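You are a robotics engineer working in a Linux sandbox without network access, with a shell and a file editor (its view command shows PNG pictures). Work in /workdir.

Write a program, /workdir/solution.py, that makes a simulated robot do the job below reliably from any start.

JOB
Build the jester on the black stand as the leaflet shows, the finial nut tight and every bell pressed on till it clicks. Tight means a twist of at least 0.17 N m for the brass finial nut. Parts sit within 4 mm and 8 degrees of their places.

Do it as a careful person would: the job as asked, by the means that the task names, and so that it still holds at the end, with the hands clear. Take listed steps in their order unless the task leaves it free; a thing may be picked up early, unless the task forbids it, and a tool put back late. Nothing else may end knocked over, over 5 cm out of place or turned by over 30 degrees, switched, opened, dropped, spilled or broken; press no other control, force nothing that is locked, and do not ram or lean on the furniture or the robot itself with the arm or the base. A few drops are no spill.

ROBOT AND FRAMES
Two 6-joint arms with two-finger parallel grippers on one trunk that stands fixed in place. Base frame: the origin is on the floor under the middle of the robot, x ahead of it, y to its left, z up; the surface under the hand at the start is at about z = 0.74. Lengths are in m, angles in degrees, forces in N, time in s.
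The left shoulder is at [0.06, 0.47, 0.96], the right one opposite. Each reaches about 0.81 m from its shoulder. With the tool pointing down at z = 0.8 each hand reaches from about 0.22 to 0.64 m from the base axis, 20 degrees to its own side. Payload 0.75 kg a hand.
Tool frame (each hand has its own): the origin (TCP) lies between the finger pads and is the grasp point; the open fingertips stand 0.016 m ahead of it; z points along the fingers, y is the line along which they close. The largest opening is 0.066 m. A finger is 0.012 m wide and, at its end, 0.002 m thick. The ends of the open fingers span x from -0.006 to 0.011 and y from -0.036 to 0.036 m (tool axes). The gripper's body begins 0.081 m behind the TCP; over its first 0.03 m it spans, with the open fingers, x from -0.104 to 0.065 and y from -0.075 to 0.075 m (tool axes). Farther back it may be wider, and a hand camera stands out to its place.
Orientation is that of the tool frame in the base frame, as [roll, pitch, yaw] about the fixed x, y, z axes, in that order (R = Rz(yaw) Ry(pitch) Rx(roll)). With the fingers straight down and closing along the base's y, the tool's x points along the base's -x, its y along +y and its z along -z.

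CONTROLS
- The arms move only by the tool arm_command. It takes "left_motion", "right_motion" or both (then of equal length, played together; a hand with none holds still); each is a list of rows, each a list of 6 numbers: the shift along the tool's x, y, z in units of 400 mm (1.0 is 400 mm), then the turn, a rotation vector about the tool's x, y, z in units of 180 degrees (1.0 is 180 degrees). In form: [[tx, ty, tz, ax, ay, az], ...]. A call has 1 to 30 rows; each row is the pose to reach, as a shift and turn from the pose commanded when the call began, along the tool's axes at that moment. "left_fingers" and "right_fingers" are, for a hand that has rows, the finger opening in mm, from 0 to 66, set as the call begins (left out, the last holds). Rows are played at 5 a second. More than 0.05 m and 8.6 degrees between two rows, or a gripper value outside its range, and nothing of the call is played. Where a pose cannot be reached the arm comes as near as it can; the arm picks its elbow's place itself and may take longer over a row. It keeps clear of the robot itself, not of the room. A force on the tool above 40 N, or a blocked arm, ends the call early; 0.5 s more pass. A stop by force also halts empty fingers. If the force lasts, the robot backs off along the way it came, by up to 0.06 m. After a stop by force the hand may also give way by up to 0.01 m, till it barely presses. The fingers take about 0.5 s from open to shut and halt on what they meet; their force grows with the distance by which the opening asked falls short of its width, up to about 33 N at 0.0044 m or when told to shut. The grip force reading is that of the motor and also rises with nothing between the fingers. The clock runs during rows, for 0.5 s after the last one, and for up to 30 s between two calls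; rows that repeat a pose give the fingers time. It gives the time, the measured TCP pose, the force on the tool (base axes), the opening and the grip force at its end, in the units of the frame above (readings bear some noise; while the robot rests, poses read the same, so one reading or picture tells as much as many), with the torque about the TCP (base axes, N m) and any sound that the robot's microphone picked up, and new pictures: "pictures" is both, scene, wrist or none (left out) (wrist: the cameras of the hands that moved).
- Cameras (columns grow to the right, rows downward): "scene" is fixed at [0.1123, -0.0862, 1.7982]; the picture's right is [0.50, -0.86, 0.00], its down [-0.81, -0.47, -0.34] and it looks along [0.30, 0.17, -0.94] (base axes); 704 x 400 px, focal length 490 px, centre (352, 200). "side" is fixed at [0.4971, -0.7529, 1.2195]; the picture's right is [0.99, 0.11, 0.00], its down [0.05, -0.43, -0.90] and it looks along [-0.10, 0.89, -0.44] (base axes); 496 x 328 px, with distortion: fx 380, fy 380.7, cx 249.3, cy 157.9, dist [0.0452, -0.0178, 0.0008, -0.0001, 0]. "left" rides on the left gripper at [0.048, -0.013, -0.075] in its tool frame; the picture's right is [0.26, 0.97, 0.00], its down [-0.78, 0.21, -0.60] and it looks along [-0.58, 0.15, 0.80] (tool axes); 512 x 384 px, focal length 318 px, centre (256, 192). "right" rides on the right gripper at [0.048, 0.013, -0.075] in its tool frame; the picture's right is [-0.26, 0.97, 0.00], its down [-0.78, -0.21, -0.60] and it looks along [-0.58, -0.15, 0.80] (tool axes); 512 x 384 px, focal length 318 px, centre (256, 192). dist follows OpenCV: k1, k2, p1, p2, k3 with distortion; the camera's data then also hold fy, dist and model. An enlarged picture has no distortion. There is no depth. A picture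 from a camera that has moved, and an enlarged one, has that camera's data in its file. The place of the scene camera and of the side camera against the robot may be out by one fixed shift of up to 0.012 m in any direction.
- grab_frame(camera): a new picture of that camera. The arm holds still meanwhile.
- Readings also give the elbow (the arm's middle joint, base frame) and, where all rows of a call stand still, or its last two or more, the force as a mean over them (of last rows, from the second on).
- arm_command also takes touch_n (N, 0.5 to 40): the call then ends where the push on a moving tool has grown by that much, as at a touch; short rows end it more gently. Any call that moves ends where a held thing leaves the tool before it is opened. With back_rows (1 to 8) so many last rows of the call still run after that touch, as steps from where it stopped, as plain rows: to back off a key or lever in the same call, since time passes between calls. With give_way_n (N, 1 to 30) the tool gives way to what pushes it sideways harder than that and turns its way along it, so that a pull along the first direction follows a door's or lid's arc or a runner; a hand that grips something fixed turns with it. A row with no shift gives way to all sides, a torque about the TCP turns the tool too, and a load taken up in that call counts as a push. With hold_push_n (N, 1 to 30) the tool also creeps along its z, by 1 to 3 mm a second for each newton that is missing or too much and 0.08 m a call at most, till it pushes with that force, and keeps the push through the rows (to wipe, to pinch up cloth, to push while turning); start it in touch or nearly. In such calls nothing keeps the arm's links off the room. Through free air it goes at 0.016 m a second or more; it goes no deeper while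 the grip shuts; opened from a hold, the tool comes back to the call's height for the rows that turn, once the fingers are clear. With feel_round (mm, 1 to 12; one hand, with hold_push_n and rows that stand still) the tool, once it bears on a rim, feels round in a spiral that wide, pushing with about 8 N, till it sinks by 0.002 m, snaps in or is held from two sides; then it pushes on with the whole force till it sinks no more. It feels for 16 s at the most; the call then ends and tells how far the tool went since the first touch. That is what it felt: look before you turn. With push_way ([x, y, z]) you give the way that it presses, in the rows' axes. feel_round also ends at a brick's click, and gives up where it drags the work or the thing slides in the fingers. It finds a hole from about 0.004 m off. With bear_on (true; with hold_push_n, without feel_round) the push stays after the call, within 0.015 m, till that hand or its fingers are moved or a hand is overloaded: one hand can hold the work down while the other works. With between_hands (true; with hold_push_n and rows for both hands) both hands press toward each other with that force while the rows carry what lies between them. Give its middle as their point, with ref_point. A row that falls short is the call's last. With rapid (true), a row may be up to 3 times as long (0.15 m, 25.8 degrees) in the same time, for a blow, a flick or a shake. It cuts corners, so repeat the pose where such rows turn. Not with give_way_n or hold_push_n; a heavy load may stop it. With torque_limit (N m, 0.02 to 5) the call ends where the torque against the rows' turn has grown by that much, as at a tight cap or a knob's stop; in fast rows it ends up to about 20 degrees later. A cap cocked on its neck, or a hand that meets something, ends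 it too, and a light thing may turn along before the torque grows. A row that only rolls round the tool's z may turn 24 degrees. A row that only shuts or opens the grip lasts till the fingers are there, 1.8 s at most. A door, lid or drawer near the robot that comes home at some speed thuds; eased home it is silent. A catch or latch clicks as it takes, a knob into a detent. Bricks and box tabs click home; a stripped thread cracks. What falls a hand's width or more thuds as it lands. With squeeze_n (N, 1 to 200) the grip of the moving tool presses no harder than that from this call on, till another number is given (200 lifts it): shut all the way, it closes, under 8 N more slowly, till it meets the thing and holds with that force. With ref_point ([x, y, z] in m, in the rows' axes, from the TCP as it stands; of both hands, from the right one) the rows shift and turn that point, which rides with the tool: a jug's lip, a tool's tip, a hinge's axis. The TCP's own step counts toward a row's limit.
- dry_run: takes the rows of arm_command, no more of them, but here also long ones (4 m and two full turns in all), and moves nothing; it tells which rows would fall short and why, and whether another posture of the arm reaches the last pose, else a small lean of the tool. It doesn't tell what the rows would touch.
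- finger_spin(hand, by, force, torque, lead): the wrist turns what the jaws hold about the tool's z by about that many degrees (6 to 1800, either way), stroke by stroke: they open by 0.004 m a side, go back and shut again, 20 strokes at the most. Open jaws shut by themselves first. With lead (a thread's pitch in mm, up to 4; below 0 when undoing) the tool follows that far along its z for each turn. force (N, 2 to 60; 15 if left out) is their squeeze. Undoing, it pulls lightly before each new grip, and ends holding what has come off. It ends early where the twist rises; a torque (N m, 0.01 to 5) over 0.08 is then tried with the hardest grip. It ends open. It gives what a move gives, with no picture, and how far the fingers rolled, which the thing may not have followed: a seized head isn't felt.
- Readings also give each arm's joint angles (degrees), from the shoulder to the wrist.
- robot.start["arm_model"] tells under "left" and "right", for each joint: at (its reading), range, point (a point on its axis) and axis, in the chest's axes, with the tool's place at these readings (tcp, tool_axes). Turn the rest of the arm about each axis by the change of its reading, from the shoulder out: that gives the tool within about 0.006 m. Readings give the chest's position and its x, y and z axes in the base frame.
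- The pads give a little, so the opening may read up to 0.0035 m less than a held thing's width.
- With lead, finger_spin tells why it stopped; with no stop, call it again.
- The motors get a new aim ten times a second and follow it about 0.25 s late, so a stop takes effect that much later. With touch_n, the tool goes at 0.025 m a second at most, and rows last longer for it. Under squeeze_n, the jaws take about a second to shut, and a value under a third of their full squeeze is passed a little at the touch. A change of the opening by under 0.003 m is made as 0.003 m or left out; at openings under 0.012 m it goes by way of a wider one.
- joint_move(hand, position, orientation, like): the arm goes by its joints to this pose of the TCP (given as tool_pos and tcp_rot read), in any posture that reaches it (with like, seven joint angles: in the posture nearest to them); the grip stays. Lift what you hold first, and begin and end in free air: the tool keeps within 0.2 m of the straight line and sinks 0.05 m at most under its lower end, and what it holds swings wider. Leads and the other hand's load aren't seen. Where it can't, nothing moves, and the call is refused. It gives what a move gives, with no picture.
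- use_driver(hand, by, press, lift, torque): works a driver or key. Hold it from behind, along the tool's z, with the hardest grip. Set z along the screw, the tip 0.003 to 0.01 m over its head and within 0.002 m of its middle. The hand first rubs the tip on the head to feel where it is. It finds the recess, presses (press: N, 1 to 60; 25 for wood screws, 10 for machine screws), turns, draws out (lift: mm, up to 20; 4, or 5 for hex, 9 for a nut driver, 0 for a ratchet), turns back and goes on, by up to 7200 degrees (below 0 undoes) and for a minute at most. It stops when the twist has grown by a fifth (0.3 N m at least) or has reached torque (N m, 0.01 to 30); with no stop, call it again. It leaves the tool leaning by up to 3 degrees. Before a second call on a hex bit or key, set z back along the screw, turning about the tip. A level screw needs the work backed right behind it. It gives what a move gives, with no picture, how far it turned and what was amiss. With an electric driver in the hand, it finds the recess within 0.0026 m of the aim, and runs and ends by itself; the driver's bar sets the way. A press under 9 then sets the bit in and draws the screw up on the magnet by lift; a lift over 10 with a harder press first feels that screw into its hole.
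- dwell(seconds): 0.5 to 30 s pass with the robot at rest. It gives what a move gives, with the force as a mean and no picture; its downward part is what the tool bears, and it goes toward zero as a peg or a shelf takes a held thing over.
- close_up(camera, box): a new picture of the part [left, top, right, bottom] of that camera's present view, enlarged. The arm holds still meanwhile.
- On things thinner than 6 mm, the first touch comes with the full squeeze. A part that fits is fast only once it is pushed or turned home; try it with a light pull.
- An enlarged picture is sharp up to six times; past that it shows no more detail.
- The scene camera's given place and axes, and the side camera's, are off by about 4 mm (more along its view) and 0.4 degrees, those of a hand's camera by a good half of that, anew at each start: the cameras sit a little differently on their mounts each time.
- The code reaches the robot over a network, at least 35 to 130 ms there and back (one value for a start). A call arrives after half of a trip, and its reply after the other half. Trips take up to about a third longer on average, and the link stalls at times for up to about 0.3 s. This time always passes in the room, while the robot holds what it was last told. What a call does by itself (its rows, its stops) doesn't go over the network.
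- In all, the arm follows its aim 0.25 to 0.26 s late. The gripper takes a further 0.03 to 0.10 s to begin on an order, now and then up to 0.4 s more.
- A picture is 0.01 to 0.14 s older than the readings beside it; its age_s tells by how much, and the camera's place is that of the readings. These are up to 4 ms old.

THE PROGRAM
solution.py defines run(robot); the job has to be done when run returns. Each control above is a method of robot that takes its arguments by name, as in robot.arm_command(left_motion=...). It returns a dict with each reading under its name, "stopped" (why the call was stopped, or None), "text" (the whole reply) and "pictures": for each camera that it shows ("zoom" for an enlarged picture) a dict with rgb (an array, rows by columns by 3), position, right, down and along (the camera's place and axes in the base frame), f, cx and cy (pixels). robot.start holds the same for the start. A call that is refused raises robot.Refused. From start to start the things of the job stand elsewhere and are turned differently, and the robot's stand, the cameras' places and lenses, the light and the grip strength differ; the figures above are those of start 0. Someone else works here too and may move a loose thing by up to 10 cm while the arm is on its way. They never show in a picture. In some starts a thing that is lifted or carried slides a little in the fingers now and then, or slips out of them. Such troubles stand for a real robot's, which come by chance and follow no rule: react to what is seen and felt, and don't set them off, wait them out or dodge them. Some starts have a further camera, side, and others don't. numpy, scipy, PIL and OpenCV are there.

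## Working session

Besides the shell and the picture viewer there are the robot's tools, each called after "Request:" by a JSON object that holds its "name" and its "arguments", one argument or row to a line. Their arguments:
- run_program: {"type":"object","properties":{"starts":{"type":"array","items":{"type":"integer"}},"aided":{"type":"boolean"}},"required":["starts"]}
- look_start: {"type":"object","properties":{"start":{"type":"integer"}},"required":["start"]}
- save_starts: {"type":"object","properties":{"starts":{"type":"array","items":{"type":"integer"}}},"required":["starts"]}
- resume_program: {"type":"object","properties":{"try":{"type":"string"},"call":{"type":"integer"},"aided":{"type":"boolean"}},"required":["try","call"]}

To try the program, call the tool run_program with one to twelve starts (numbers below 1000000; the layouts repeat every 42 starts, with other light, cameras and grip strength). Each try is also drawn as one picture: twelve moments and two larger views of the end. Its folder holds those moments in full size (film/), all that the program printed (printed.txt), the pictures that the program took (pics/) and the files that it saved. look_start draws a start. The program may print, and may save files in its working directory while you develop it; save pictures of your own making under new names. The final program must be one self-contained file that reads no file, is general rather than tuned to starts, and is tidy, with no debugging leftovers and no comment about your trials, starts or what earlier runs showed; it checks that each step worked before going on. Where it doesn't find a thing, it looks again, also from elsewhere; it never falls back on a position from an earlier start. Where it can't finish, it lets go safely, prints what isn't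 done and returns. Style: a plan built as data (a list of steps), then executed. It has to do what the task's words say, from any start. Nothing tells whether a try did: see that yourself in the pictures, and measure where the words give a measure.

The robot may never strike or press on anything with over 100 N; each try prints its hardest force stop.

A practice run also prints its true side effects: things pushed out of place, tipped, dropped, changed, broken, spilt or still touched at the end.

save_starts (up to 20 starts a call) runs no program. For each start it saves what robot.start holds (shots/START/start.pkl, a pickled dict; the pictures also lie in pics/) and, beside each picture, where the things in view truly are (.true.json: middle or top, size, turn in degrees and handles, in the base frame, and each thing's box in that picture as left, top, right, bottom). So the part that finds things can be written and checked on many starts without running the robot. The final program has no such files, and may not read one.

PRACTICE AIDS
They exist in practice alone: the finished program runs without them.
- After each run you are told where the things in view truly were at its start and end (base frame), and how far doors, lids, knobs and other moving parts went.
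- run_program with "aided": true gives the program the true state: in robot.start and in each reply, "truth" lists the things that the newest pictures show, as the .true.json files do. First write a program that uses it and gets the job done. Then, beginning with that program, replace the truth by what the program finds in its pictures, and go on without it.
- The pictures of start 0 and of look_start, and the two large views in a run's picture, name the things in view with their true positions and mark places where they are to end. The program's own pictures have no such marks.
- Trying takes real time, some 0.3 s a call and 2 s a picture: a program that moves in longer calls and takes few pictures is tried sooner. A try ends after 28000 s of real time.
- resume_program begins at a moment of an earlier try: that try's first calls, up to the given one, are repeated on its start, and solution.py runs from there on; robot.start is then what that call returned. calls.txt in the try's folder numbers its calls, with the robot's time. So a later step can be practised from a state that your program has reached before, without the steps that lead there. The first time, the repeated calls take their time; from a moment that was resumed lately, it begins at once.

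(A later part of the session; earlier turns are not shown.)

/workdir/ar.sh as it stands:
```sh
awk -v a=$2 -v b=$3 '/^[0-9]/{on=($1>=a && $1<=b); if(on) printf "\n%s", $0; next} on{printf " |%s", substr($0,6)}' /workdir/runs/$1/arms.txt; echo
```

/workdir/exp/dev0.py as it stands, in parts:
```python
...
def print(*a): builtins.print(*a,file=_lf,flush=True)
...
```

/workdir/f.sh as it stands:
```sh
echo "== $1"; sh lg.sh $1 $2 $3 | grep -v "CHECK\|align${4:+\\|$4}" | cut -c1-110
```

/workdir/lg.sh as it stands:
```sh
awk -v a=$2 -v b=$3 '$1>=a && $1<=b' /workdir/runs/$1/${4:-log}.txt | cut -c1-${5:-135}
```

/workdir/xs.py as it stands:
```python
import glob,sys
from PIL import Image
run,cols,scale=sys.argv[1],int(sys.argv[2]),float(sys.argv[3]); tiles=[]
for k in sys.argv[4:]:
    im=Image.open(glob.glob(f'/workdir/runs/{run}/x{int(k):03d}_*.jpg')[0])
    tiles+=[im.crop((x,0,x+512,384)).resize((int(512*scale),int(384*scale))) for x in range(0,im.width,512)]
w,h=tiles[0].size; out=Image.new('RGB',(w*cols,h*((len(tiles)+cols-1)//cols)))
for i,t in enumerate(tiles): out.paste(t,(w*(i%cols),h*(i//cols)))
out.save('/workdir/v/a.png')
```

```bash
cd /workdir && sh f.sh 038_start44 60 385 | head -120
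```

```text
== 038_start44
  60    follow_host stand 0.50 [-0.1 0.2 0.0 0.0 0.0 -0.0] #0
  60    sight_host stand 0.71 [-0.2 0.1 -0.3 0.0 0.0 -3.6] #1
  60    sight_host stand 0.73 [-0.2 0.1 -0.3 0.0 0.0 -3.9] #2
  61 Done: clear the space round the stand
  61 FIT ruff t 130 real 149
  69    inspect ruff 0.39 [558.0 315.2 756.8] moved 0.4 tilt 0 #3
  77    follow_host stand 0.53 [0.2 -0.1 0.0 0.0 0.0 0.0] #4
  77    sight_host stand 0.72 [-0.1 0.1 0.1 0.0 0.0 0.2] #5
  77    sight_host stand 0.75 [-0.1 0.1 0.1 0.0 0.0 0.4] #6
  77   take left ruff cost 0.4 w 30/40 lean 30 tilt 0 [0.2 0.1 11.5]
  82    close_on ruff 0.34 [0.1 -0.2 0.1 -0.1 -0.1 -0.0] #7
  88    shut w 28.6 [-0.1 0.0 0.3]
  91    grip1 0.35 [-0.5 -0.0 -0.5 -0.0 -0.0 -0.0] w 28.6 #8
  99    grip1 0.45 [-0.0 0.0 0.0 -0.0 -0.0 0.0] w 28.6 #9
 100    take_bearings stand 0.00 [0.0 0.0 0.0 0.0 0.0 0.0] #10
 100    bearings [0.6 0.7 131.3] slip 0 vantages 0
 108     press 6 [0.3 -0.4 94.4] F [1.3 -1.7 8.7]
 108    sink [0.2 -0.2 123.1] -> [0.3 -0.4 94.4] True F [1.3 -1.7 8.7] lean 30
 110     press 6 [-0.1 -0.8 78.9] F [1.0 1.1 4.9]
 112     press 6 [0.3 -0.5 63.5] F [1.5 -2.1 4.8]
 114     press 6 [-0.0 -0.8 48.6] F [8.8 -7.3 6.0]
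 118     press 6 [0.4 -0.4 5.1] F [5.1 -5.9 4.3]
 119     press 11 [-0.6 0.3 1.0] F [4.5 -4.3 9.2]
 120    sink [0.3 -0.4 94.4] -> [-0.5 0.2 0.9] True F [-5.8 6.4 2.1] lean 30
 121     press 6 [-0.5 0.2 0.9] F [0.5 -1.2 8.7]
 122     press 12 [-0.3 0.3 0.8] F [-1.2 0.8 14.9]
 134    follow_host stand 0.55 [-0.2 0.1 0.0 0.0 0.0 0.0] #11
 134    is_seated ruff 0.42 [-0.3 0.2 0.4 -0.0 -0.1 -0.1] #12
 135 Done: put the ruff on the post
 135 FIT silver bell t 260 real 255
 143    inspect silver bell 0.43 [366.1 61.9 761.2] moved 1.0 tilt 0 #13
 152    follow_host ruff 0.39 [0.0 0.0 0.0 -0.2 0.1 -0.1] #14
 152    sight_host ruff 0.66 [0.0 -0.1 -0.1 0.0 -0.0 0.0] #15
 152   take left silver bell cost 1.8 w 19/29 lean 37 tilt 0 [-0.1 -0.4 11.7]
 158    close_on silver bell 0.40 [-0.1 -0.2 -0.1 -1.2 -0.3 -0.0] #16
 166    shut w 17.3 [0.5 -0.0 -0.5]
 169    grip1 0.46 [-0.2 -0.7 0.6 26.4 2.9 31.7] w 17.3 #17
 174    grip1 0.43 [-0.1 0.0 0.2 -0.3 0.0 -0.2] w 17.3 #18
 180    grip2 0.44 [-0.0 -0.0 -0.1 0.3 -0.6 0.8] w 17.3 #19
 180    take_bearings ruff 0.41 [0.0 -0.5 -0.8 0.0 0.0 -0.1] #20
 180    take_bearings ruff 0.42 [-0.0 -0.4 -0.6 0.0 0.2 -0.2] #21
 180    bearings [0.4 0.3 16.1] slip 1 vantages 1
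 185    sink [0.1 -0.3 9.0] -> [-0.5 0.8 0.4] True F [-9.8 5.3 3.4] lean 41
 186    grip1 0.44 [0.0 0.0 0.0 -0.3 0.5 -0.8] w 17.3 #22
 188    grip2 0.43 [-0.0 -0.0 -0.3 0.1 -0.5 0.9] w 17.3 #23
 188    take_bearings ruff 0.21 [-0.0 -0.6 -0.6 0.0 0.0 1.6] #24
 188    take_bearings ruff 0.33 [-0.5 -0.0 2.0 -0.0 3.5 0.6] #25
 188    bearings [0.0 0.2 1.7] slip 1 vantages 1
 189     push [-0.8 -0.0 -7.0] [-0.4 0.5 -1.0] F [2.2 -0.8 8.4]
 190     push [-1.2 -0.0 -10.0] [-0.2 0.1 -1.1] F [-5.0 2.3 12.6]
 191    grip1 0.43 [0.0 0.0 0.3 -0.2 0.4 -0.7] w 17.3 #26
 192     push [-1.5 -0.0 -13.0] [-0.4 0.6 -0.6] F [-3.1 2.2 14.1]
 193    grip1 0.44 [-0.0 0.0 0.1 -0.2 -0.1 -0.2] w 17.3 #27
 194     push [-1.9 -0.0 -16.0] [0.2 0.2 -0.0] F [4.8 -1.4 15.8]
 195    grip1 0.43 [-0.2 0.0 -0.0 0.2 1.9 -0.5] w 17.3 #28
 196     push [-2.3 -0.0 -19.0] [-0.1 0.2 0.1] F [0.2 0.0 18.4]
 197    grip1 0.43 [-0.1 -0.0 -0.1 0.2 -0.2 -0.5] w 17.3 #29
 198     push [2.0 -0.0 -17.0] [-0.5 0.1 -0.3] F [-2.2 0.6 18.7]
 199    grip1 0.42 [-0.2 -0.0 0.0 -0.0 1.2 -0.3] w 17.3 #30
 203    grip1 0.42 [0.0 -0.0 0.5 -5.7 -3.4 -0.4] w 17.3 #31
 205    grip2 0.42 [0.5 -0.1 -0.5 0.5 -3.3 0.6] w 17.3 #32
 205    take_bearings ruff 0.21 [-0.1 -0.5 1.5 0.0 0.0 0.4] #33
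 205    take_bearings ruff 0.30 [-1.1 1.6 3.3 -1.6 -0.5 1.4] #34
 205    bearings [0.3 0.6 0.5] slip 5 vantages 1
 212     press 6 [2.4 2.2 7.6] F [3.0 0.1 5.8]
 213     press 11 [2.1 5.2 2.8] F [-1.9 2.8 10.9]
 215     press 6 [2.7 2.4 4.3] F [-10.7 8.3 7.3]
 216     press 11 [2.8 3.5 2.8] F [-2.7 3.8 10.4]
 216    sink [2.2 -0.2 11.9] -> [2.8 3.5 2.8] False F [-2.7 3.8 10.4] lean 38
 220    grip1 0.37 [-1.1 0.2 0.7 -4.3 5.3 -4.9] w 17.3 #35
 222    grip2 0.34 [0.4 -0.0 0.1 0.8 -3.3 0.3] w 17.3 #36
 222    take_bearings ruff 0.13 [0.1 -2.9 1.3 0.0 0.0 0.1] #37
 222    take_bearings ruff 0.31 [1.8 3.6 9.0 1.3 2.3 -0.3] #38
 222    bearings [1.0 1.0 0.2] slip 3 vantages 1
 229     press 6 [0.6 -0.5 9.1] F [7.3 -0.4 10.1]
 230     press 11 [0.1 1.2 7.1] F [9.8 -2.2 12.9]
 230    sink [0.3 -0.1 12.9] -> [0.1 1.2 7.1] False F [9.8 -2.2 12.9] lean 40
 234    grip1 0.38 [-0.5 0.1 0.2 -3.2 2.7 -3.0] w 17.3 #39
 236    grip2 0.41 [0.1 -0.0 -0.0 0.8 -1.4 1.6] w 17.3 #40
 236    take_bearings ruff 0.06 [1.0 -0.9 0.9 0.0 -0.0 0.0] #41
 236    take_bearings ruff 0.28 [-0.1 -1.5 10.6 -0.7 1.3 1.4] #42
 236    bearings [0.8 2.1 1.6] slip 4 vantages 1
 241     press 6 [0.5 -1.2 4.8] F [4.2 0.4 8.0]
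 242     press 11 [0.3 0.1 1.5] F [6.9 -0.6 12.7]
 242    sink [0.5 -1.3 9.0] -> [0.3 0.1 1.5] False F [6.9 -0.6 12.7] lean 42
 246    grip1 0.39 [0.2 -0.0 0.0 -0.7 1.9 3.3] w 17.3 #43
 248    grip2 0.42 [0.1 -0.1 0.0 0.5 -0.8 -0.5] w 17.3 #44
 248    take_bearings ruff 0.19 [-1.9 -0.7 2.2 0.0 0.0 -1.7] #45
 248    take_bearings ruff 0.41 [1.7 0.8 3.0 0.7 -2.6 0.1] #46
 248    bearings [0.2 0.1 -0.1] slip 6 vantages 1
 255     press 6 [0.1 -0.8 7.5] F [10.8 -1.1 11.9]
 256     press 11 [-0.1 -0.8 6.6] F [11.0 -2.5 15.9]
 256    sink [-0.0 -0.4 13.1] -> [-0.1 -0.8 6.6] False F [11.0 -2.5 15.9] lean 44
 260    grip1 0.38 [-0.4 0.0 -0.3 0.1 3.7 -3.2] w 17.3 #47
 262    grip2 0.40 [0.1 0.0 -0.1 0.0 -1.2 0.9] w 17.3 #48
 262    take_bearings ruff 0.08 [-0.9 -0.7 1.0 0.0 -0.0 -1.0] #49
 262    take_bearings ruff 0.37 [-0.5 0.5 10.8 -0.1 0.9 0.5] #50
 262    bearings [0.2 0.2 -0.1] slip 5 vantages 1
 269     press 6 [1.1 0.4 6.1] F [6.3 -0.9 9.9]
 270     press 11 [1.2 0.8 4.8] F [7.8 -2.2 13.5]
 270    sink [1.0 0.6 9.3] -> [1.2 0.8 4.8] False F [7.8 -2.2 13.5] lean 45
 274    grip1 0.38 [-0.1 -0.1 -0.0 0.1 1.2 0.1] w 17.3 #51
 276    grip2 0.40 [0.1 0.0 0.0 0.1 -0.3 0.3] w 17.3 #52
 276    take_bearings ruff 0.09 [-2.8 -1.4 -1.3 0.0 -0.0 -1.1] #53
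 276    take_bearings ruff 0.29 [-0.3 1.5 7.6 -0.4 -0.1 -0.0] #54
 276    bearings [1.2 1.4 0.9] slip 6 vantages 1
 283     press 6 [0.4 3.0 6.4] F [10.6 -2.9 8.1]
 284     press 11 [0.1 3.3 3.8] F [13.4 -4.9 11.9]
 284    sink [0.2 2.7 7.8] -> [0.1 3.3 3.8] False F [13.4 -4.9 11.9] lean 46
 288    grip1 0.38 [-0.2 -0.0 -0.2 -0.1 2.0 -0.1] w 17.3 #55
 290    grip2 0.38 [0.1 0.0 -0.0 0.1 -1.0 0.3] w 17.3 #56
 290    take_bearings ruff 0.07 [0.4 -1.3 -0.2 -0.0 -0.0 -0.5] #57
 290    take_bearings ruff 0.24 [0.7 -0.4 6.3 -0.6 0.8 1.1] #58
 290    bearings [-0.2 4.2 2.3] slip 7 vantages 1
 297     press 6 [4.1 -0.2 6.9] F [-7.5 6.2 12.0]
 298     press 11 [4.1 0.4 4.8] F [5.4 1.1 19.2]
 298    sink [3.1 -0.7 10.9] -> [4.1 0.4 4.8] False F [5.4 1.1 19.2] lean 48
 302    grip1 0.39 [-0.1 -0.0 -0.5 -0.6 2.7 0.4] w 17.3 #59
 304    grip2 0.41 [0.1 -0.1 -0.1 0.2 -1.3 0.5] w 17.3 #60
```

```bash
cd /workdir && python3 xs.py 038_start44 1 0.8 21 25 34 38 && sh ar.sh 038_start44 181 205 | cut -c1-150; grep -h -B3 "heard: .*snap" runs/038_*/log.txt | grep "push\|press" | awk '{print $2,$3,$4,$5}' | wc -l
```

```text
181 l q [-28.25 55.04 56.53 -40.51 50.43 73.55] tip [581.6 90.0 806.9] F [-8.6 4.8 2.6] w 17.3 | settle goal-q [0.00 -0.06 -0.04 -0.10 0.00 0.27] tipg
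182 l q [-28.22 55.15 56.55 -40.66 50.55 74.13] tip [581.0 90.2 805.7] F [-6.2 4.0 3.2] w 17.3 | settle goal-q [-0.03 -0.17 -0.07 0.05 -0.12 -0.31] ti
183 l q [-28.31 54.81 56.54 -40.85 50.05 74.00] tip [583.0 88.4 810.3] F [0.7 0.6 3.2] w 17.3 | settle goal-q [0.06 0.18 -0.05 0.24 0.38 -0.19] tipgoa
184 l q [-28.29 54.91 56.62 -40.66 50.21 73.75] tip [582.0 89.3 808.2] F [-1.7 1.2 2.6] w 17.3 | settle goal-q [0.05 0.08 -0.14 0.05 0.22 0.07] tipgoa
185 l q [-28.13 55.87 56.42 -41.15 50.24 74.80] tip [581.5 90.4 799.6] F [-9.8 5.3 3.4] w 17.3 | glide goal-q [-0.11 -0.02 0.14 -0.02 -0.49 -0.14] tip
189 l q [-28.11 55.89 56.68 -41.44 50.01 75.15] tip [581.2 90.6 798.3] F [2.2 -0.8 8.4] w 17.3 | exert goal-q [-0.06 0.04 -0.35 0.34 0.19 -0.46] tipgo
190 l q [-28.01 56.32 56.02 -41.38 50.72 74.30] tip [581.0 90.7 797.2] F [-5.0 2.3 12.6] w 17.3 | exert goal-q [-0.09 -0.02 -0.22 0.32 -0.02 -0.58] ti
192 l q [-27.81 57.17 54.34 -40.90 52.48 72.78] tip [581.0 91.2 796.3] F [-3.1 2.2 14.1] w 17.3 | exert goal-q [-0.10 0.09 -0.32 0.20 0.00 -0.45] tipg
194 l q [-27.71 57.33 54.24 -41.18 52.53 72.04] tip [581.3 91.4 795.7] F [4.8 -1.4 15.8] w 17.3 | exert goal-q [-0.09 0.46 -1.04 0.53 0.71 -0.89] tipg
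196 l q [-27.67 57.66 53.58 -40.96 53.16 71.28] tip [581.3 91.3 795.4] F [0.2 0.0 18.4] w 17.3 | exert goal-q [-0.07 0.52 -1.11 0.44 0.78 -0.62] tipgo
198 l q [-27.58 58.00 53.04 -41.08 53.84 71.32] tip [580.7 91.2 794.8] F [-2.2 0.6 18.7] w 17.3 | exert goal-q [-0.14 0.25 -0.70 0.58 0.23 -0.74] tipg
200 l q [-27.60 57.97 53.07 -41.40 53.61 71.36] tip [581.3 90.3 795.7] F [15.3 -8.0 1.2] w 17.3 | fingers goal-q [-0.00 0.11 -0.24 0.51 0.28 -0.31] ti
201 l q [-27.51 57.16 52.96 -39.57 54.84 70.23] tip [580.5 94.3 801.4] F [1.0 -0.4 -8.5] w 17.3 | glide goal-q [-0.09 -0.86 -0.31 -0.34 0.50 -0.83] ti
202 l q [-27.51 57.13 52.95 -39.55 54.87 70.21] tip [580.5 94.3 801.7] F [5.9 -2.7 -7.2] w 17.3
100
```

View /workdir/v/a.png

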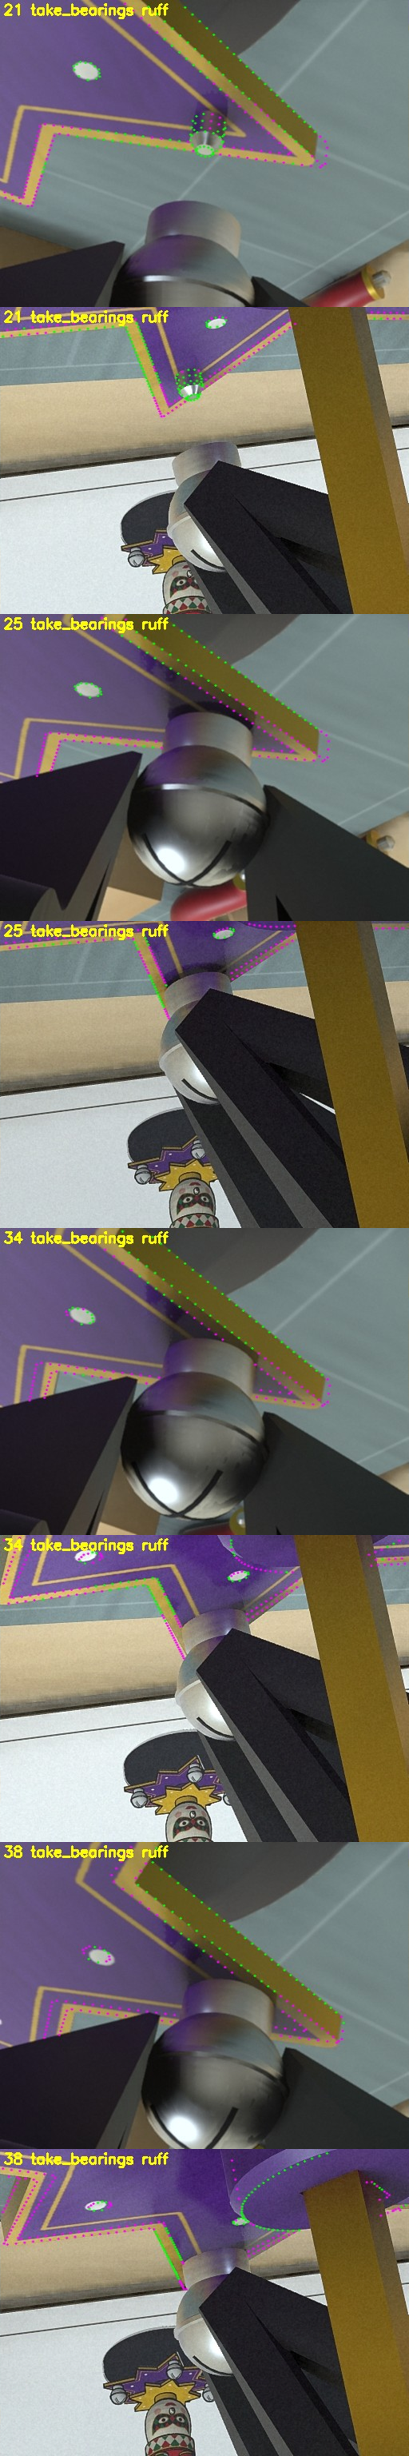

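```bash
cd /workdir && cat > q11.py <<'EOF'
import glob,re,sys
for d in sorted(sum((glob.glob(p) for p in sys.argv[1:]),[])):
    L=open(d+'/log.txt').read().split('\n'); out=[]; cur=None; heard=False
    for l in L:
        if ' FIT ' in l or 'Done' in l:
            if cur: out.append(cur)
            cur=('S:' if 'silver' in l else 'G:') if ' FIT ' in l and 'bell' in l else None; last=0
        if cur is None: continue
        m=re.search(r'push \[(\S+) (\S+) (\S+)\]',l)
        if m:
            f=-float(m.group(3))
            if heard: cur+='%.0f!'%f; heard=False; last=0
            else: last=f
        elif 'heard' in l and 'snap' in l: heard=True
        elif heard and '>>' not in l: cur+='(%s)!'%' '.join(l.split()[1:3])[:9]; heard=False; last=0
        if ' sink ' in l:
            if last: cur+='%.0f/'%last; last=0
            if 'False' in l: cur+='x'
    print(d[5:].replace('start',''),' '.join(out))
EOF
python3 q11.py 'runs/03[678]*'; sed -n 185,203p runs/038_start44/calls.txt | cut -c1-200; grep -h "heard" runs/03[678]*/log.txt | sed 's/.*heard/heard/' | sort | uniq -c
```

```text
036_0 S:10! S: S:19/ S: S: S: S:17/20/23/19! S:10! S: S:
036_1 S:10! S:19! S: S:25/x S: S:20/ S: S:20/13/16/23/
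036_10 S: S: S:10! S:10! S:13! S: S: S: S:10! G: G:10! G:13! G:13! G:13!
036_11 S:10! S:10! S: S:22! S: S: S:19! G:10! G:16! G:13! G:16!
036_2 S:10! S:10! S: S: S: S: S: S:10! S:xx13!
036_3 S:10! S:17/16! S:17/13! S: S: S:10! G:7! G:13! G:13! G:7!
036_4 S:16! S:19! S: S: S: S: S: S: S:22! S: S:17/13!
036_5 S: S:17/20/23/ S:7! S:17/20/19/ S: S: S:25/25! S: S:
036_6 S: S: S: S: S:10! S: S: S: S:19!
036_7 S:19! S: S:16! S: S: S: S:22/ S:10! S: S:
036_8 S: S:17/ S: S:17/23/ S:
036_9 S:16! S: S:13! S: S: S:17/10! S:xx S: S:13! G:16! G:10! G:13! G:13!
037_0 S: S:10! S:10! S:16! S:10! G: G:19! G:10! G: G:17/20/x23! G: G:10!
037_12 S:17! S:16! S: S:16! S: S:16!
037_13 S:16! S:10! S:10! S:16! G:22! G: G:10! G:13! G:13!
037_14 S:16! S:10! S:19! S:7! G: G:10! G:19! G:10! G:7!
037_15 S:10! S:19! S:10! S:10! G:10! G:16! G:10! G:13!
037_16 S:13! S:13! S:13! S:13! G:7! G: G:13! G:16! G:7!
037_4 S:16! S:16! S:16! S:10! G:10! G:17/x20/x25! G:13! G:7!
037_43 S:10! S:13! S:10! S:13!
037_48 S:16! S:10! S:13! S:10! G:13! G:10! G:17/23! G:10!
037_5 S:17! S:17/22! S:10! S:13! G:16! G:19! G:19! G:17!
037_50 S:10! S:16! S:16! S:10! G:7! G:10! G:10! G:17/10!
037_7 S:16! S: S:16! S:10! S: S:13!
038_11 S:10! S:13! S:16! S:10! G:10! G:16! G:13! G:13!
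038_12 S:16! S:13! S:13! S:16! G: G:13! G:13! G:10! G:10!
038_13 S:13! S:10! S:10! S:16! G:17! G:13! G:13! G:17/22!
038_15 S:13! S:16! S:10! S:10! G:10! G: G:16! G:10! G:16!
038_17 S: S:16! S:10! S:10! S:10!
038_18 S:10! S:16! S:16! S:16! G:10! G:22! G:13! G:(press 11)!
038_19 S:16! S:13! S:10! S:16! G:19! G:10! G:16! G:17/13!
038_3 S:10! S:19! S:10! S:10! G: G:10! G:19! G:13! G:7!
038_43 S:10! S:16! S:10! S:13! G:17/xx G: G: G:x G: G:10! G:13! G:13! G: G: G: G: G: G:
038_44 S:17/xxxxxxx S: S: S: S: S: S: S: S: S: S:
038_7 S: S:17/ S:17! S:19! S:10! S:16! G:10! G:16! G:10! G:10!
038_9 S:16! S:7! S:10! S:10! G:16! G:13! G:10! G:10!
185 363.2 s arm_command
186 363.3 s close_up
187 364.0 s close_up
188 364.1 s close_up
189 366.4 s arm_command
190 367.6 s arm_command
191 367.7 s close_up
192 369.7 s arm_command
193 369.8 s close_up
194 371.6 s arm_command
195 371.7 s close_up
196 373.6 s arm_command
197 373.7 s close_up
198 376.9 s arm_command
199 377.0 s close_up
200 378.8 s arm_command
201 381.4 s arm_command
202 382.2 s joint_move
203 382.2 s close_up
    219 heard: snap
      2 heard: thud
```

```bash
cd /workdir && grep -n "SCREW" runs/038_start17/log.txt; sh f.sh 038_start17 640 1160 | cut -c1-130 | awk 'NR<110'
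```

```text
267: 728 SCREW t 1367 real 1060
== 038_start17
 642     press 6 [0.2 0.3 18.3] F [1.9 -2.5 4.5]
 644     press 6 [-0.1 -0.3 10.9] F [2.2 -2.2 3.7]
 645    sink [-0.6 -0.6 36.0] -> [-0.0 -0.2 10.9] True F [-2.2 1.2 1.1] lean 22
 647     press 6 [0.5 0.2 1.0] F [1.9 -2.9 4.0]
 647    sink [-0.0 -0.2 10.9] -> [0.5 0.2 1.0] True F [1.9 -2.9 4.0] lean 22
 648     press 6 [0.4 -0.0 -0.2] F [3.9 -4.5 7.7]
 649     press 12 [0.3 0.0 -0.4] F [2.6 -2.9 12.5]
 660    follow_host stand 0.49 [0.2 0.2 0.0 0.0 0.0 -0.0] #108
 660    is_seated crown 0.57 [0.0 -0.1 0.1 -0.1 0.1 0.3] #109
 661 Done: put the crown on the post
 661 FIT nut t 1235 real 954
 669    inspect nut 0.43 [452.1 281.0 763.0] moved 1.5 tilt 0 #110
 677    follow_host crown 0.34 [-0.1 0.3 -0.5 0.1 0.1 0.0] #111
 677    sight_host crown 0.59 [-0.1 -0.0 0.1 0.0 0.0 -0.0] #112
 677    sight_host crown 0.59 [-0.1 -0.0 0.0 -0.0 0.0 -0.0] #113
 677   take left nut cost 0.2 w 25/35 lean 23 tilt 0 [-0.0 -0.2 8.6]
 682    close_on nut 0.47 [0.3 -0.1 -0.0 -0.4 -0.1 -0.3] #114
 690    shut w 24.1 [-0.1 0.0 0.1]
 693    grip1 0.50 [-0.7 0.0 0.6 0.8 -1.1 0.4] w 24.1 #115
 700    grip1 0.55 [0.3 0.1 -0.2 -0.4 0.7 -0.1] w 24.1 #116
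 705    grip2 0.45 [0.1 0.1 -0.2 -0.6 0.1 0.3] w 24.1 #117
 705    take_bearings crown 0.54 [0.3 -0.3 -0.2 0.0 0.0 0.0] #118
 705    take_bearings crown 0.55 [0.3 -0.3 -0.2 -0.0 0.0 0.0] #119
 705    bearings [-0.4 1.4 17.6] slip 1 vantages 1
 710     press 6 [-0.2 -0.4 0.4] F [-5.3 3.8 1.9]
 710    sink [-0.1 0.1 9.3] -> [-0.2 -0.4 0.4] True F [-5.3 3.8 1.9] lean 22
 711    sink [-0.2 -0.4 0.4] -> [0.0 -0.6 0.4] True F [3.5 -3.5 6.5] lean 22
 712     press 6 [0.2 -0.5 0.2] F [-1.1 0.7 9.7]
 713     press 12 [0.1 -0.5 0.1] F [2.5 -2.6 15.0]
 727    follow_host crown 0.34 [0.3 -0.1 0.2 -0.0 -0.2 -0.5] #120
 727    is_seated nut 0.37 [-0.5 0.1 0.7 0.1 -0.1 1.0] #121
 728 Done: set the nut on the thread
 728 SCREW t 1367 real 1060
 737    follow_host crown 0.52 [0.1 -0.3 0.1 -0.0 0.1 -0.0] #122
 737    sight_host crown 0.66 [-0.4 0.1 0.2 -0.0 0.0 -0.0] #123
 737    sight_host crown 0.66 [-0.3 0.1 0.2 -0.0 -0.0 -0.0] #124
 742    look nut 0.37 [0.0 0.0 -0.6 0.0 0.0 0.0] #125
 742    look 97 lean 23 h 6.06 turned 0.0 yaw 44.8 [526.4 49.4 900.1] TRUE nut -93.0 crown -46.0 stand -46.0 #
 753    look nut 0.36 [0.0 0.0 -0.3 0.0 0.0 0.0] #127
 753    look 97 lean 23 h 5.74 turned 3.1 yaw 41.7 [523.1 48.7 899.8] TRUE nut 170.0 crown -49.0 stand -49.0 #
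 765    look nut 0.34 [0.0 0.0 -0.2 0.0 0.0 0.0] #129
 765    look 97 lean 23 h 5.50 turned 2.1 yaw 39.5 [520.8 47.8 899.6] TRUE nut 71.0 crown -51.0 stand -51.0 #1
 777    look nut 0.36 [0.0 0.0 -0.2 0.0 0.0 0.0] #131
 777    look 97 lean 23 h 5.27 turned 4.2 yaw 35.3 [516.2 46.8 899.3] TRUE nut -24.0 crown -55.0 stand -55.0 #
 789    look nut 0.35 [0.0 0.0 -0.2 0.0 0.0 0.0] #133
 789    look 97 lean 23 h 5.03 turned 2.9 yaw 32.4 [513.7 48.5 899.1] TRUE nut -122.0 crown -58.0 stand -58.0 
 799    look nut 0.36 [0.0 0.0 -0.3 0.0 0.0 0.0] #135
 799    look 97 lean 23 h 4.72 turned 0.0 yaw 32.4 [513.8 48.8 898.8] TRUE nut 141.0 crown -58.0 stand -58.0 #
 811    look nut 0.36 [0.0 0.0 -0.2 0.0 0.0 0.0] #137
 811    look 97 lean 23 h 4.52 turned 0.3 yaw 32.1 [513.4 48.9 898.6] TRUE nut 43.0 crown -58.0 stand -58.0 #1
 823    look nut 0.35 [0.0 0.0 -0.3 0.0 0.0 0.0] #139
 823    look 97 lean 23 h 4.20 turned 1.3 yaw 30.9 [511.7 48.2 898.3] TRUE nut -55.0 crown -60.0 stand -60.0 #
 832    look nut 0.35 [0.0 0.0 -0.2 0.0 0.0 0.0] #141
 832    look 97 lean 23 h 3.99 turned -0.2 yaw 31.1 [511.5 48.7 898.1] TRUE nut -152.0 crown -59.0 stand -60.0
 844    look nut 0.36 [0.0 0.0 -0.5 0.0 0.0 0.0] #143
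 844    look 97 lean 23 h 3.51 turned 0.1 yaw 31.0 [511.8 48.8 897.6] TRUE nut 109.0 crown -60.0 stand -60.0 #
 852    look nut 0.32 [0.0 0.0 -0.2 0.0 0.0 0.0] #145
 852    look 97 lean 23 h 3.32 turned 2.5 yaw 28.4 [508.9 48.0 897.4] TRUE nut 11.0 crown -62.0 stand -62.0 #1
 861    look nut 0.34 [0.0 0.0 -0.4 0.0 0.0 0.0] #147
 861    look 97 lean 23 h 2.96 turned 0.1 yaw 28.4 [508.7 47.4 897.0] TRUE nut -86.0 crown -62.0 stand -62.0 #
 873    look nut 0.35 [0.0 0.0 -0.2 0.0 0.0 0.0] #149
 873    look 97 lean 23 h 2.76 turned 0.1 yaw 28.3 [508.7 47.5 896.8] TRUE nut 176.0 crown -62.0 stand -62.0 #
 882    look nut 0.32 [0.0 0.0 -0.1 0.0 0.0 0.0] #151
 882    look 97 lean 23 h 2.64 turned 0.3 yaw 28.0 [508.0 47.5 896.7] TRUE nut 77.0 crown -63.0 stand -63.0 #1
 890    look nut 0.34 [0.0 0.0 -0.3 0.0 0.0 0.0] #153
 890    look 97 lean 23 h 2.35 turned 0.4 yaw 27.6 [507.6 47.6 896.4] TRUE nut -20.0 crown -63.0 stand -63.0 #
 902    look nut 0.33 [0.0 0.0 -0.3 0.0 0.0 0.0] #155
 902    look 97 lean 23 h 2.06 turned 1.9 yaw 25.7 [505.5 46.7 896.1] TRUE nut -118.0 crown -65.0 stand -65.0 
 911    look nut 0.32 [0.0 0.0 -0.2 0.0 0.0 0.0] #157
 911    look 97 lean 23 h 1.81 turned 0.8 yaw 24.9 [504.6 46.7 895.9] TRUE nut 144.0 crown -66.0 stand -66.0 #
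 919    look nut 0.33 [0.0 0.0 -0.3 0.0 0.0 0.0] #159
 919    look 97 lean 23 h 1.47 turned 0.4 yaw 24.6 [504.3 46.8 895.5] TRUE nut 47.0 crown -66.0 stand -66.0 #1
 929    look nut 0.30 [0.0 0.0 -0.2 0.0 0.0 0.0] #161
 929    look 97 lean 23 h 1.26 turned 0.2 yaw 24.4 [503.7 46.5 895.3] TRUE nut -51.0 crown -66.0 stand -66.0 #
 941    look nut 0.31 [0.0 0.0 -0.4 0.0 0.0 0.0] #163
 941    look 97 lean 23 h 0.83 turned 1.1 yaw 23.2 [502.4 46.7 894.9] TRUE nut -149.0 crown -67.0 stand -67.0 
 953    look nut 0.32 [0.0 0.0 -0.3 0.0 0.0 0.0] #165
 953    look 97 lean 23 h 0.56 turned -0.1 yaw 23.3 [502.4 46.6 894.6] TRUE nut 114.0 crown -67.0 stand -67.0 
 972    feel 0 10 11 12 10 11 10 7 8 7 8 1 5 4 3 3
 993    feel 7 15 11 9 11 13 8 7 3 7 8 7 8 3 5 6
 994    look nut 0.32 [0.0 0.0 0.0 0.0 0.0 0.0] #167
 994    look 97 lean 23 h 0.60 turned 4.0 yaw 19.3 [497.9 45.1 894.7] TRUE nut 68.0 crown -71.0 stand -71.0 #1
1015    feel 7 7 15 12 10 10 8 6 7 9 7 8 6 1 3 -1
1016    look nut 0.33 [0.0 0.0 -0.2 0.0 0.0 0.0] #169
1016    look 97 lean 23 h 0.38 turned 2.6 yaw 16.7 [494.4 44.5 894.4] TRUE nut 23.0 crown -74.0 stand -74.0 #1
1038    feel 7 14 13 11 11 7 9 8 -1 7 8 4 7 2 -1 5
1039    look nut 0.32 [0.0 0.0 -0.3 0.0 0.0 0.0] #171
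1039    look 97 lean 23 h 0.13 turned 1.5 yaw 15.2 [492.4 44.2 894.2] TRUE nut -23.0 crown -75.0 stand -75.0 #
1060    feel 7 10 8 8 11 12 7 10 7 5 4 4 9 5 7 3
1061    look nut 0.33 [0.0 0.0 -0.1 0.0 0.0 0.0] #173
1061    look 97 lean 23 h 0.06 turned 0.8 yaw 14.4 [491.2 44.0 894.1] TRUE nut -68.0 crown -76.0 stand -76.0 #
1082    feel 7 12 11 10 8 6 3 6 12 10 12 6 11 10 9 9
1083    look nut 0.32 [0.0 0.0 -0.1 0.0 0.0 0.0] #175
1083    look 97 lean 23 h -0.01 turned 3.7 yaw 10.6 [488.5 43.3 894.1] TRUE nut -113.0 crown -80.0 stand -78.0
1098    feel 7 20 16 19 27 21 30 29 33 34
1099    look nut 0.32 [0.0 0.0 -0.1 0.0 0.0 0.0] #177
1099    look 97 lean 23 h -0.14 turned 1.9 yaw 8.7 [486.4 42.8 893.9] TRUE nut -132.0 crown -82.0 stand -80.0 
1099 The nut is tight with 0.26 N m
1110    follow_stand [-37.9 78.9 0.0 0.1 -0.1 -175.3] #179
1111 Done: screw the nut tight
1111 FIT green horn t 2130 real 2226
1122    inspect green horn 0.50 [580.2 -373.6 748.8] moved 0.6 tilt 59 #180
1132    follow_host crown 0.01 [-1.8 1.2 0.0 -0.3 0.4 0.7] #181
1132    follow_stand [0.0 0.0 0.0 -0.0 -0.0 0.0] #182
1132    sight_host crown 0.01 [-0.7 0.9 -0.2 -0.0 -0.0 0.0] #183
1132    sight_host crown 0.01 [-0.7 0.8 -0.1 0.1 -0.0 -30.4] #184
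1132 Setback: the crown is not where it was
1132   free_hands
```

```bash
cd /workdir && python3 xs.py 038_start17 2 1 179 182; grep -h "follow_stand" runs/03[78]*/log.txt | grep -v "\[-\?0.0 -\?0.0 -\?0.0 -\?0.0 -\?0.0 -\?0.0\]" | cut -c1-80 | head -50; sh ar.sh 038_start17 765 777 | cut -c1-190
```

```text
 908    follow_stand [-2.0 2.1 0.0 0.0 -0.0 3.8] #140
1012    follow_stand [-1.3 -1.8 -0.0 -0.2 -0.2 93.6] #143
 830    follow_stand [-1.2 -0.9 0.0 -0.0 -0.0 179.8] #124
 951    follow_stand [-0.2 -1.7 -0.0 0.0 0.0 1.4] #136
 922    follow_stand [-0.4 -1.2 0.0 -0.0 -0.0 -1.4] #122
 929    follow_stand [0.6 -0.1 -0.0 0.0 0.0 3.7] #133
 874    follow_stand [-0.8 -1.0 -0.0 -0.0 -0.0 -0.3] #122
1093    follow_stand [-0.3 0.9 0.0 0.0 0.0 4.7] #141
 855    follow_stand [0.1 -1.1 -0.0 0.1 -0.1 90.5] #122
 992    follow_stand [0.9 -2.0 -0.0 -0.0 -0.0 -2.2] #148
1205    follow_stand [1.7 0.2 0.0 -0.0 -0.0 -82.5] #144
 926    follow_stand [0.3 -1.4 0.0 -0.0 0.0 0.0] #137
 938    follow_stand [0.9 0.2 0.0 -0.0 -0.0 92.2] #155
 883    follow_stand [-0.5 1.1 0.0 -0.0 -0.0 3.7] #152
 922    follow_stand [0.2 -0.2 0.0 -0.1 0.0 -178.1] #158
 887    follow_stand [-0.1 -0.5 -0.0 0.0 0.0 2.2] #152
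1110    follow_stand [-37.9 78.9 0.0 0.1 -0.1 -175.3] #179
1146    follow_stand [-2.0 -1.9 0.0 0.0 -0.0 1.2] #184
 944    follow_stand [-0.1 -0.2 -0.0 0.1 0.2 91.7] #157
 823    follow_stand [-0.8 -0.7 0.0 -0.0 -0.0 -1.1] #145
1083    follow_stand [-0.1 -0.8 0.0 0.0 -0.0 3.7] #175
 446    follow_stand [-106.0 -26.3 0.0 0.0 -0.0 -1.9] #82
 455    follow_stand [-100.1 52.2 0.0 -0.0 0.0 -5.0] #84
 500    follow_stand [-88.1 -65.8 -0.0 -0.0 -0.0 0.6] #92
1088    follow_stand [0.6 0.1 0.0 0.0 0.0 3.1] #206
 987    follow_stand [0.9 -0.7 0.0 -0.1 -0.2 90.7] #159

766 l q [-50.15 49.97 40.45 18.13 75.62 -63.05] tip [522.0 48.5 903.3] F [2.0 -4.3 2.5] w 35.2 | settle goal-q [-0.12 0.10 -0.64 0.27 0.48 0.12] tipgoal [522.1 48.0 906.0]
767 l q [-50.37 49.44 40.26 18.44 75.67 -63.07] tip [521.8 46.7 910.4] F [1.7 -2.3 3.7] w 35.2 | settle goal-q [0.10 0.63 -0.44 -0.05 0.43 0.14] tipgoal [522.1 48.0 906.0]
768 l q [-50.24 50.59 39.30 18.48 76.43 -63.04] tip [522.7 48.4 903.4] F [2.2 -1.7 1.9] w 35.2 | settle goal-q [-0.03 -0.52 0.52 -0.08 -0.33 0.12] tipgoal [522.1 48.0 906.0]
769 l q [-50.31 49.94 39.58 18.14 76.42 -62.74] tip [521.0 47.3 908.2] F [-3.3 4.3 0.9] w 35.2 | settle goal-q [0.05 0.13 0.23 0.25 -0.33 -0.18] tipgoal [522.1 48.0 906.0]
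770 l q [-50.22 50.54 39.55 18.26 76.29 -62.68] tip [522.0 48.3 902.3] F [3.7 -4.7 2.9] w 35.2 | settle goal-q [-0.05 -0.47 0.27 0.13 -0.19 -0.25] tipgoal [522.1 48.0 906.0]
771 l q [-50.30 50.49 39.69 18.52 75.99 -62.83] tip [522.4 47.7 902.4] F [9.6 -11.2 2.4] w 24.1 | fingers goal-q [0.08 0.04 -0.14 -0.25 0.30 0.15] tipgoal [522.0 48.3 902.3]
772 l q [-38.69 47.70 45.02 -19.34 72.07 51.71] tip [515.6 44.7 902.1] F [-13.5 9.0 -0.1] w 24.1 | turn goal-q [0.37 0.25 -1.14 0.28 0.37 -0.50] tipgoal [520.8 46.5 905.7]
773 l q [-38.65 47.97 44.50 -19.47 72.50 51.98] tip [515.6 44.5 902.2] F [13.0 -9.7 4.1] w 24.1 | fingers goal-q [-0.04 -0.27 0.52 0.13 -0.43 -0.27] tipgoal [515.6 44.7 902.1]
774 l q [-38.68 47.88 44.93 -19.24 72.17 51.90] tip [515.6 45.1 900.5] F [11.5 -9.2 1.7] w 35.2 | fingers goal-q [0.03 0.09 -0.43 -0.23 0.33 0.08] tipgoal [515.6 44.5 902.2]
775 l q [-50.18 49.76 39.72 18.29 76.36 -62.44] tip [522.3 48.8 909.5] F [-10.5 13.0 -2.2] w 35.2 | turn_back goal-q [-0.09 0.31 -0.10 0.09 -0.08 -0.42] tipgoal [522.1 48.0 907.0]
776 l q [-50.37 50.04 39.21 18.76 76.75 -63.09] tip [522.3 48.3 909.9] F [-7.7 9.2 -0.8] w 35.2
```

View /workdir/v/a.png

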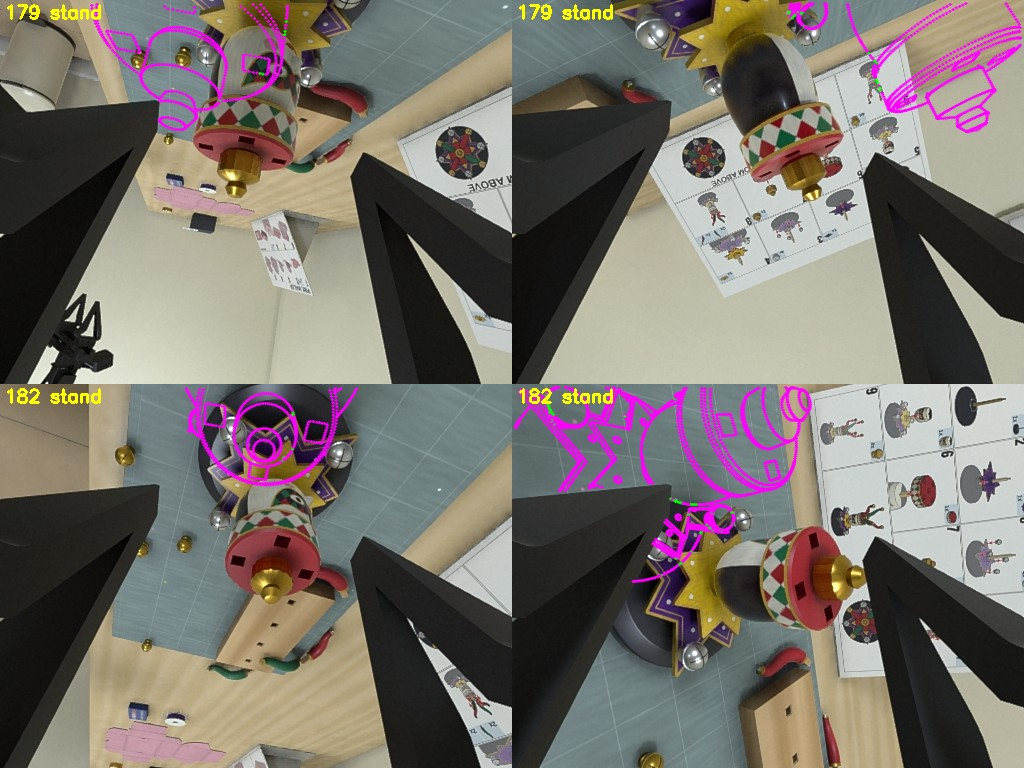

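```bash
cd /workdir && sh f.sh 038_start43 1490 1670 "take_bearings\|follow_host" | cut -c1-110 | awk 'NR<110'
```

```text
== 038_start43
1493    is_seated green horn 0.48 [-0.9 -0.0 0.7 0.8 -0.9 -1.2] #236
1494 Done: stand the horns in the crown
1494 FIT gold bell t 2889 real 2970
1502    inspect gold bell 0.52 [310.1 -225.4 760.3] moved 0.5 tilt 0 #237
1510    sight_host green horn 0.51 [0.1 -0.0 -0.2 -0.0 -0.0 -0.2] #239
1510   take right gold bell cost 1.8 w 17/27 lean 38 tilt 0 [-0.0 -0.0 11.2]
1516    close_on gold bell 0.46 [-0.1 0.1 0.0 1.0 0.5 0.0] #240
1524    shut w 15.3 [0.3 -0.0 0.3]
1527    grip1 0.57 [-0.6 0.0 0.7 -1.2 1.5 -0.9] w 15.3 #241
1534    grip1 0.60 [-0.1 -0.0 0.3 -0.4 0.1 -0.5] w 15.3 #242
1539    grip2 0.53 [-0.0 -0.0 -0.1 -0.4 -0.6 -1.4] w 15.3 #243
1539    bearings [-1.3 -1.3 16.5] slip 1 vantages 1
1542    sink [0.2 -0.3 7.6] -> [0.3 0.2 1.8] True F [14.7 12.8 2.0] lean 37
1543    grip1 0.56 [0.1 0.1 -0.1 -0.2 0.8 0.2] w 15.3 #245
1545    grip2 0.48 [-0.0 0.0 -0.1 0.1 -0.9 -0.4] w 15.3 #246
1545    bearings [-0.1 0.1 1.4] slip 1 vantages 1
1546     push [-3.0 -0.6 -7.0] [-2.7 -2.2 0.9] F [14.3 10.7 6.8]
1547     push [-4.3 -0.8 -10.0] [-0.5 -0.8 0.1] F [14.2 10.0 10.1]
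1548    grip1 0.57 [0.0 -0.0 -0.0 -0.2 0.7 0.4] w 15.3 #248
1549     push [-5.6 -1.0 -13.0] [-1.0 -0.8 0.8] F [15.3 9.9 12.3]
1550    grip1 0.57 [-0.0 -0.0 0.1 0.1 0.1 0.2] w 15.3 #249
1551     push [-6.9 -1.3 -16.0] [-0.3 -0.7 -0.2] F [16.5 9.1 15.0]
1552    grip1 0.55 [-0.3 -0.0 0.1 0.4 -2.3 0.6] w 15.3 #250
1553     push [-8.1 -1.5 -19.0] [-1.3 -0.8 -1.3] F [16.4 8.5 17.2]
1554    grip1 0.55 [-1.0 0.1 -1.4 2.8 -3.2 3.8] w 15.3 #251
1555     push [-3.3 -1.3 -17.0] [-0.1 0.0 -1.0] F [9.6 2.8 13.5]
1556    grip1 0.53 [-0.5 0.0 -0.4 -2.8 3.3 -4.0] w 15.3 #252
1560    grip1 0.62 [-0.7 -0.1 0.8 0.8 -3.2 1.0] w 15.3 #253
1562    grip2 0.54 [-0.0 -0.0 0.0 0.3 -0.6 -0.4] w 15.3 #254
1562    bearings [-3.7 -5.6 14.8] slip 6 vantages 1
1570     press 6 [0.4 0.8 4.1] F [10.1 7.7 5.4]
1571     press 11 [1.0 -1.2 4.0] F [10.1 7.1 9.2]
1571    sink [1.0 0.2 17.5] -> [1.0 -1.2 4.0] False F [10.1 7.1 9.2] lean 32
1575    grip1 0.63 [-0.1 0.0 0.1 -0.2 0.6 0.8] w 15.3 #256
1577    grip2 0.52 [-0.0 -0.0 -0.0 -0.0 -0.4 -0.7] w 15.3 #257
1577    bearings [2.4 -4.4 9.2] slip 6 vantages 1
1584     press 6 [-2.3 -0.2 2.1] F [8.0 6.4 3.2]
1585     press 11 [-2.1 -4.1 2.5] F [6.3 3.8 5.9]
1585    sink [-1.4 1.0 8.3] -> [-2.1 -4.1 2.5] False F [6.3 3.8 5.9] lean 31
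1589    grip1 0.61 [-0.1 0.0 0.1 0.1 -0.7 0.8] w 15.3 #259
1591    grip2 0.53 [0.0 -0.0 -0.0 0.0 -0.5 -0.6] w 15.3 #260
1591    bearings [-0.6 -7.3 9.5] slip 7 vantages 1
1591 Setback: the right arm does not reach there
1591   free_hands
1596    grip1 0.57 [-2.2 0.1 0.3 2.6 -64.5 2.7] w 15.3 #262
1596   set_down
1607 FIT gold bell t 3064 real 3185
1616    inspect gold bell 0.59 [460.2 -432.3 748.2] moved 0.4 tilt 74 #263
1625    sight_host green horn 0.49 [-0.3 0.1 -0.5 0.0 0.0 -0.4] #265
1625   take right gold bell cost 2.8 w 17/27 lean 29 tilt 2 [-0.1 0.0 11.4]
1630    close_on gold bell 0.68 [-0.2 -0.5 -0.0 -0.1 -0.5 0.2] #266
1636    shut w 15.3 [0.1 -0.0 -0.3]
1639    grip1 0.65 [0.0 0.2 -0.5 30.1 0.7 28.2] w 15.3 #267
1646    grip1 0.57 [-0.1 -0.1 0.5 0.2 2.2 0.7] w 15.3 #268
1651    grip2 0.52 [0.0 -0.0 -0.1 1.3 -1.4 1.5] w 15.3 #269
1651    bearings [-1.3 -1.0 14.6] slip 1 vantages 1
1653    sink [-0.0 -0.2 8.2] -> [0.5 -0.7 1.4] True F [2.0 2.7 4.0] lean 46
1654    grip1 0.56 [0.1 0.0 -0.2 0.1 1.0 -0.2] w 15.3 #271
1656    grip2 0.50 [0.1 -0.0 -0.3 0.7 -1.1 1.0] w 15.3 #272
1656    bearings [-0.3 -0.4 1.1] slip 1 vantages 1
1657     push [-3.0 -0.5 -7.0] [0.0 -0.7 -0.1] F [8.5 5.1 12.4]
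1658     push [-4.2 -0.7 -10.0] [-0.4 -0.7 -2.3] F [12.6 7.5 17.0]
1659    grip1 0.54 [-1.3 0.0 -2.1 2.0 -5.7 1.8] w 15.4 #274
1660     push [-5.5 -0.9 -13.0] [-1.4 -0.4 -2.7] F [10.5 5.3 17.7]
1661    grip1 0.47 [-1.5 -0.2 -3.6 4.4 0.4 2.0] w 15.3 #275
1662    >> 1662 heard: thud
1662     push [-6.8 -1.2 -16.0] [-4.6 -0.4 -9.8] F [10.3 5.0 19.6]
1663    grip1 0.03 [0.0 0.0 0.0 0.0 -0.0 0.0] w 9.2 #276
1663 Setback: the gold bell is not made out in the fingers
1663   free_hands
1664    >> 1664 stopped in row 1 (right hand): the held thing left the tool; the commanded pose is now the mea
1664 Setback: the left arm was stopped: stopped in row 1 (right hand): the held thing left the tool; the comma
1664   free_hands
1668 FIT gold bell t 3186 real 3279
```

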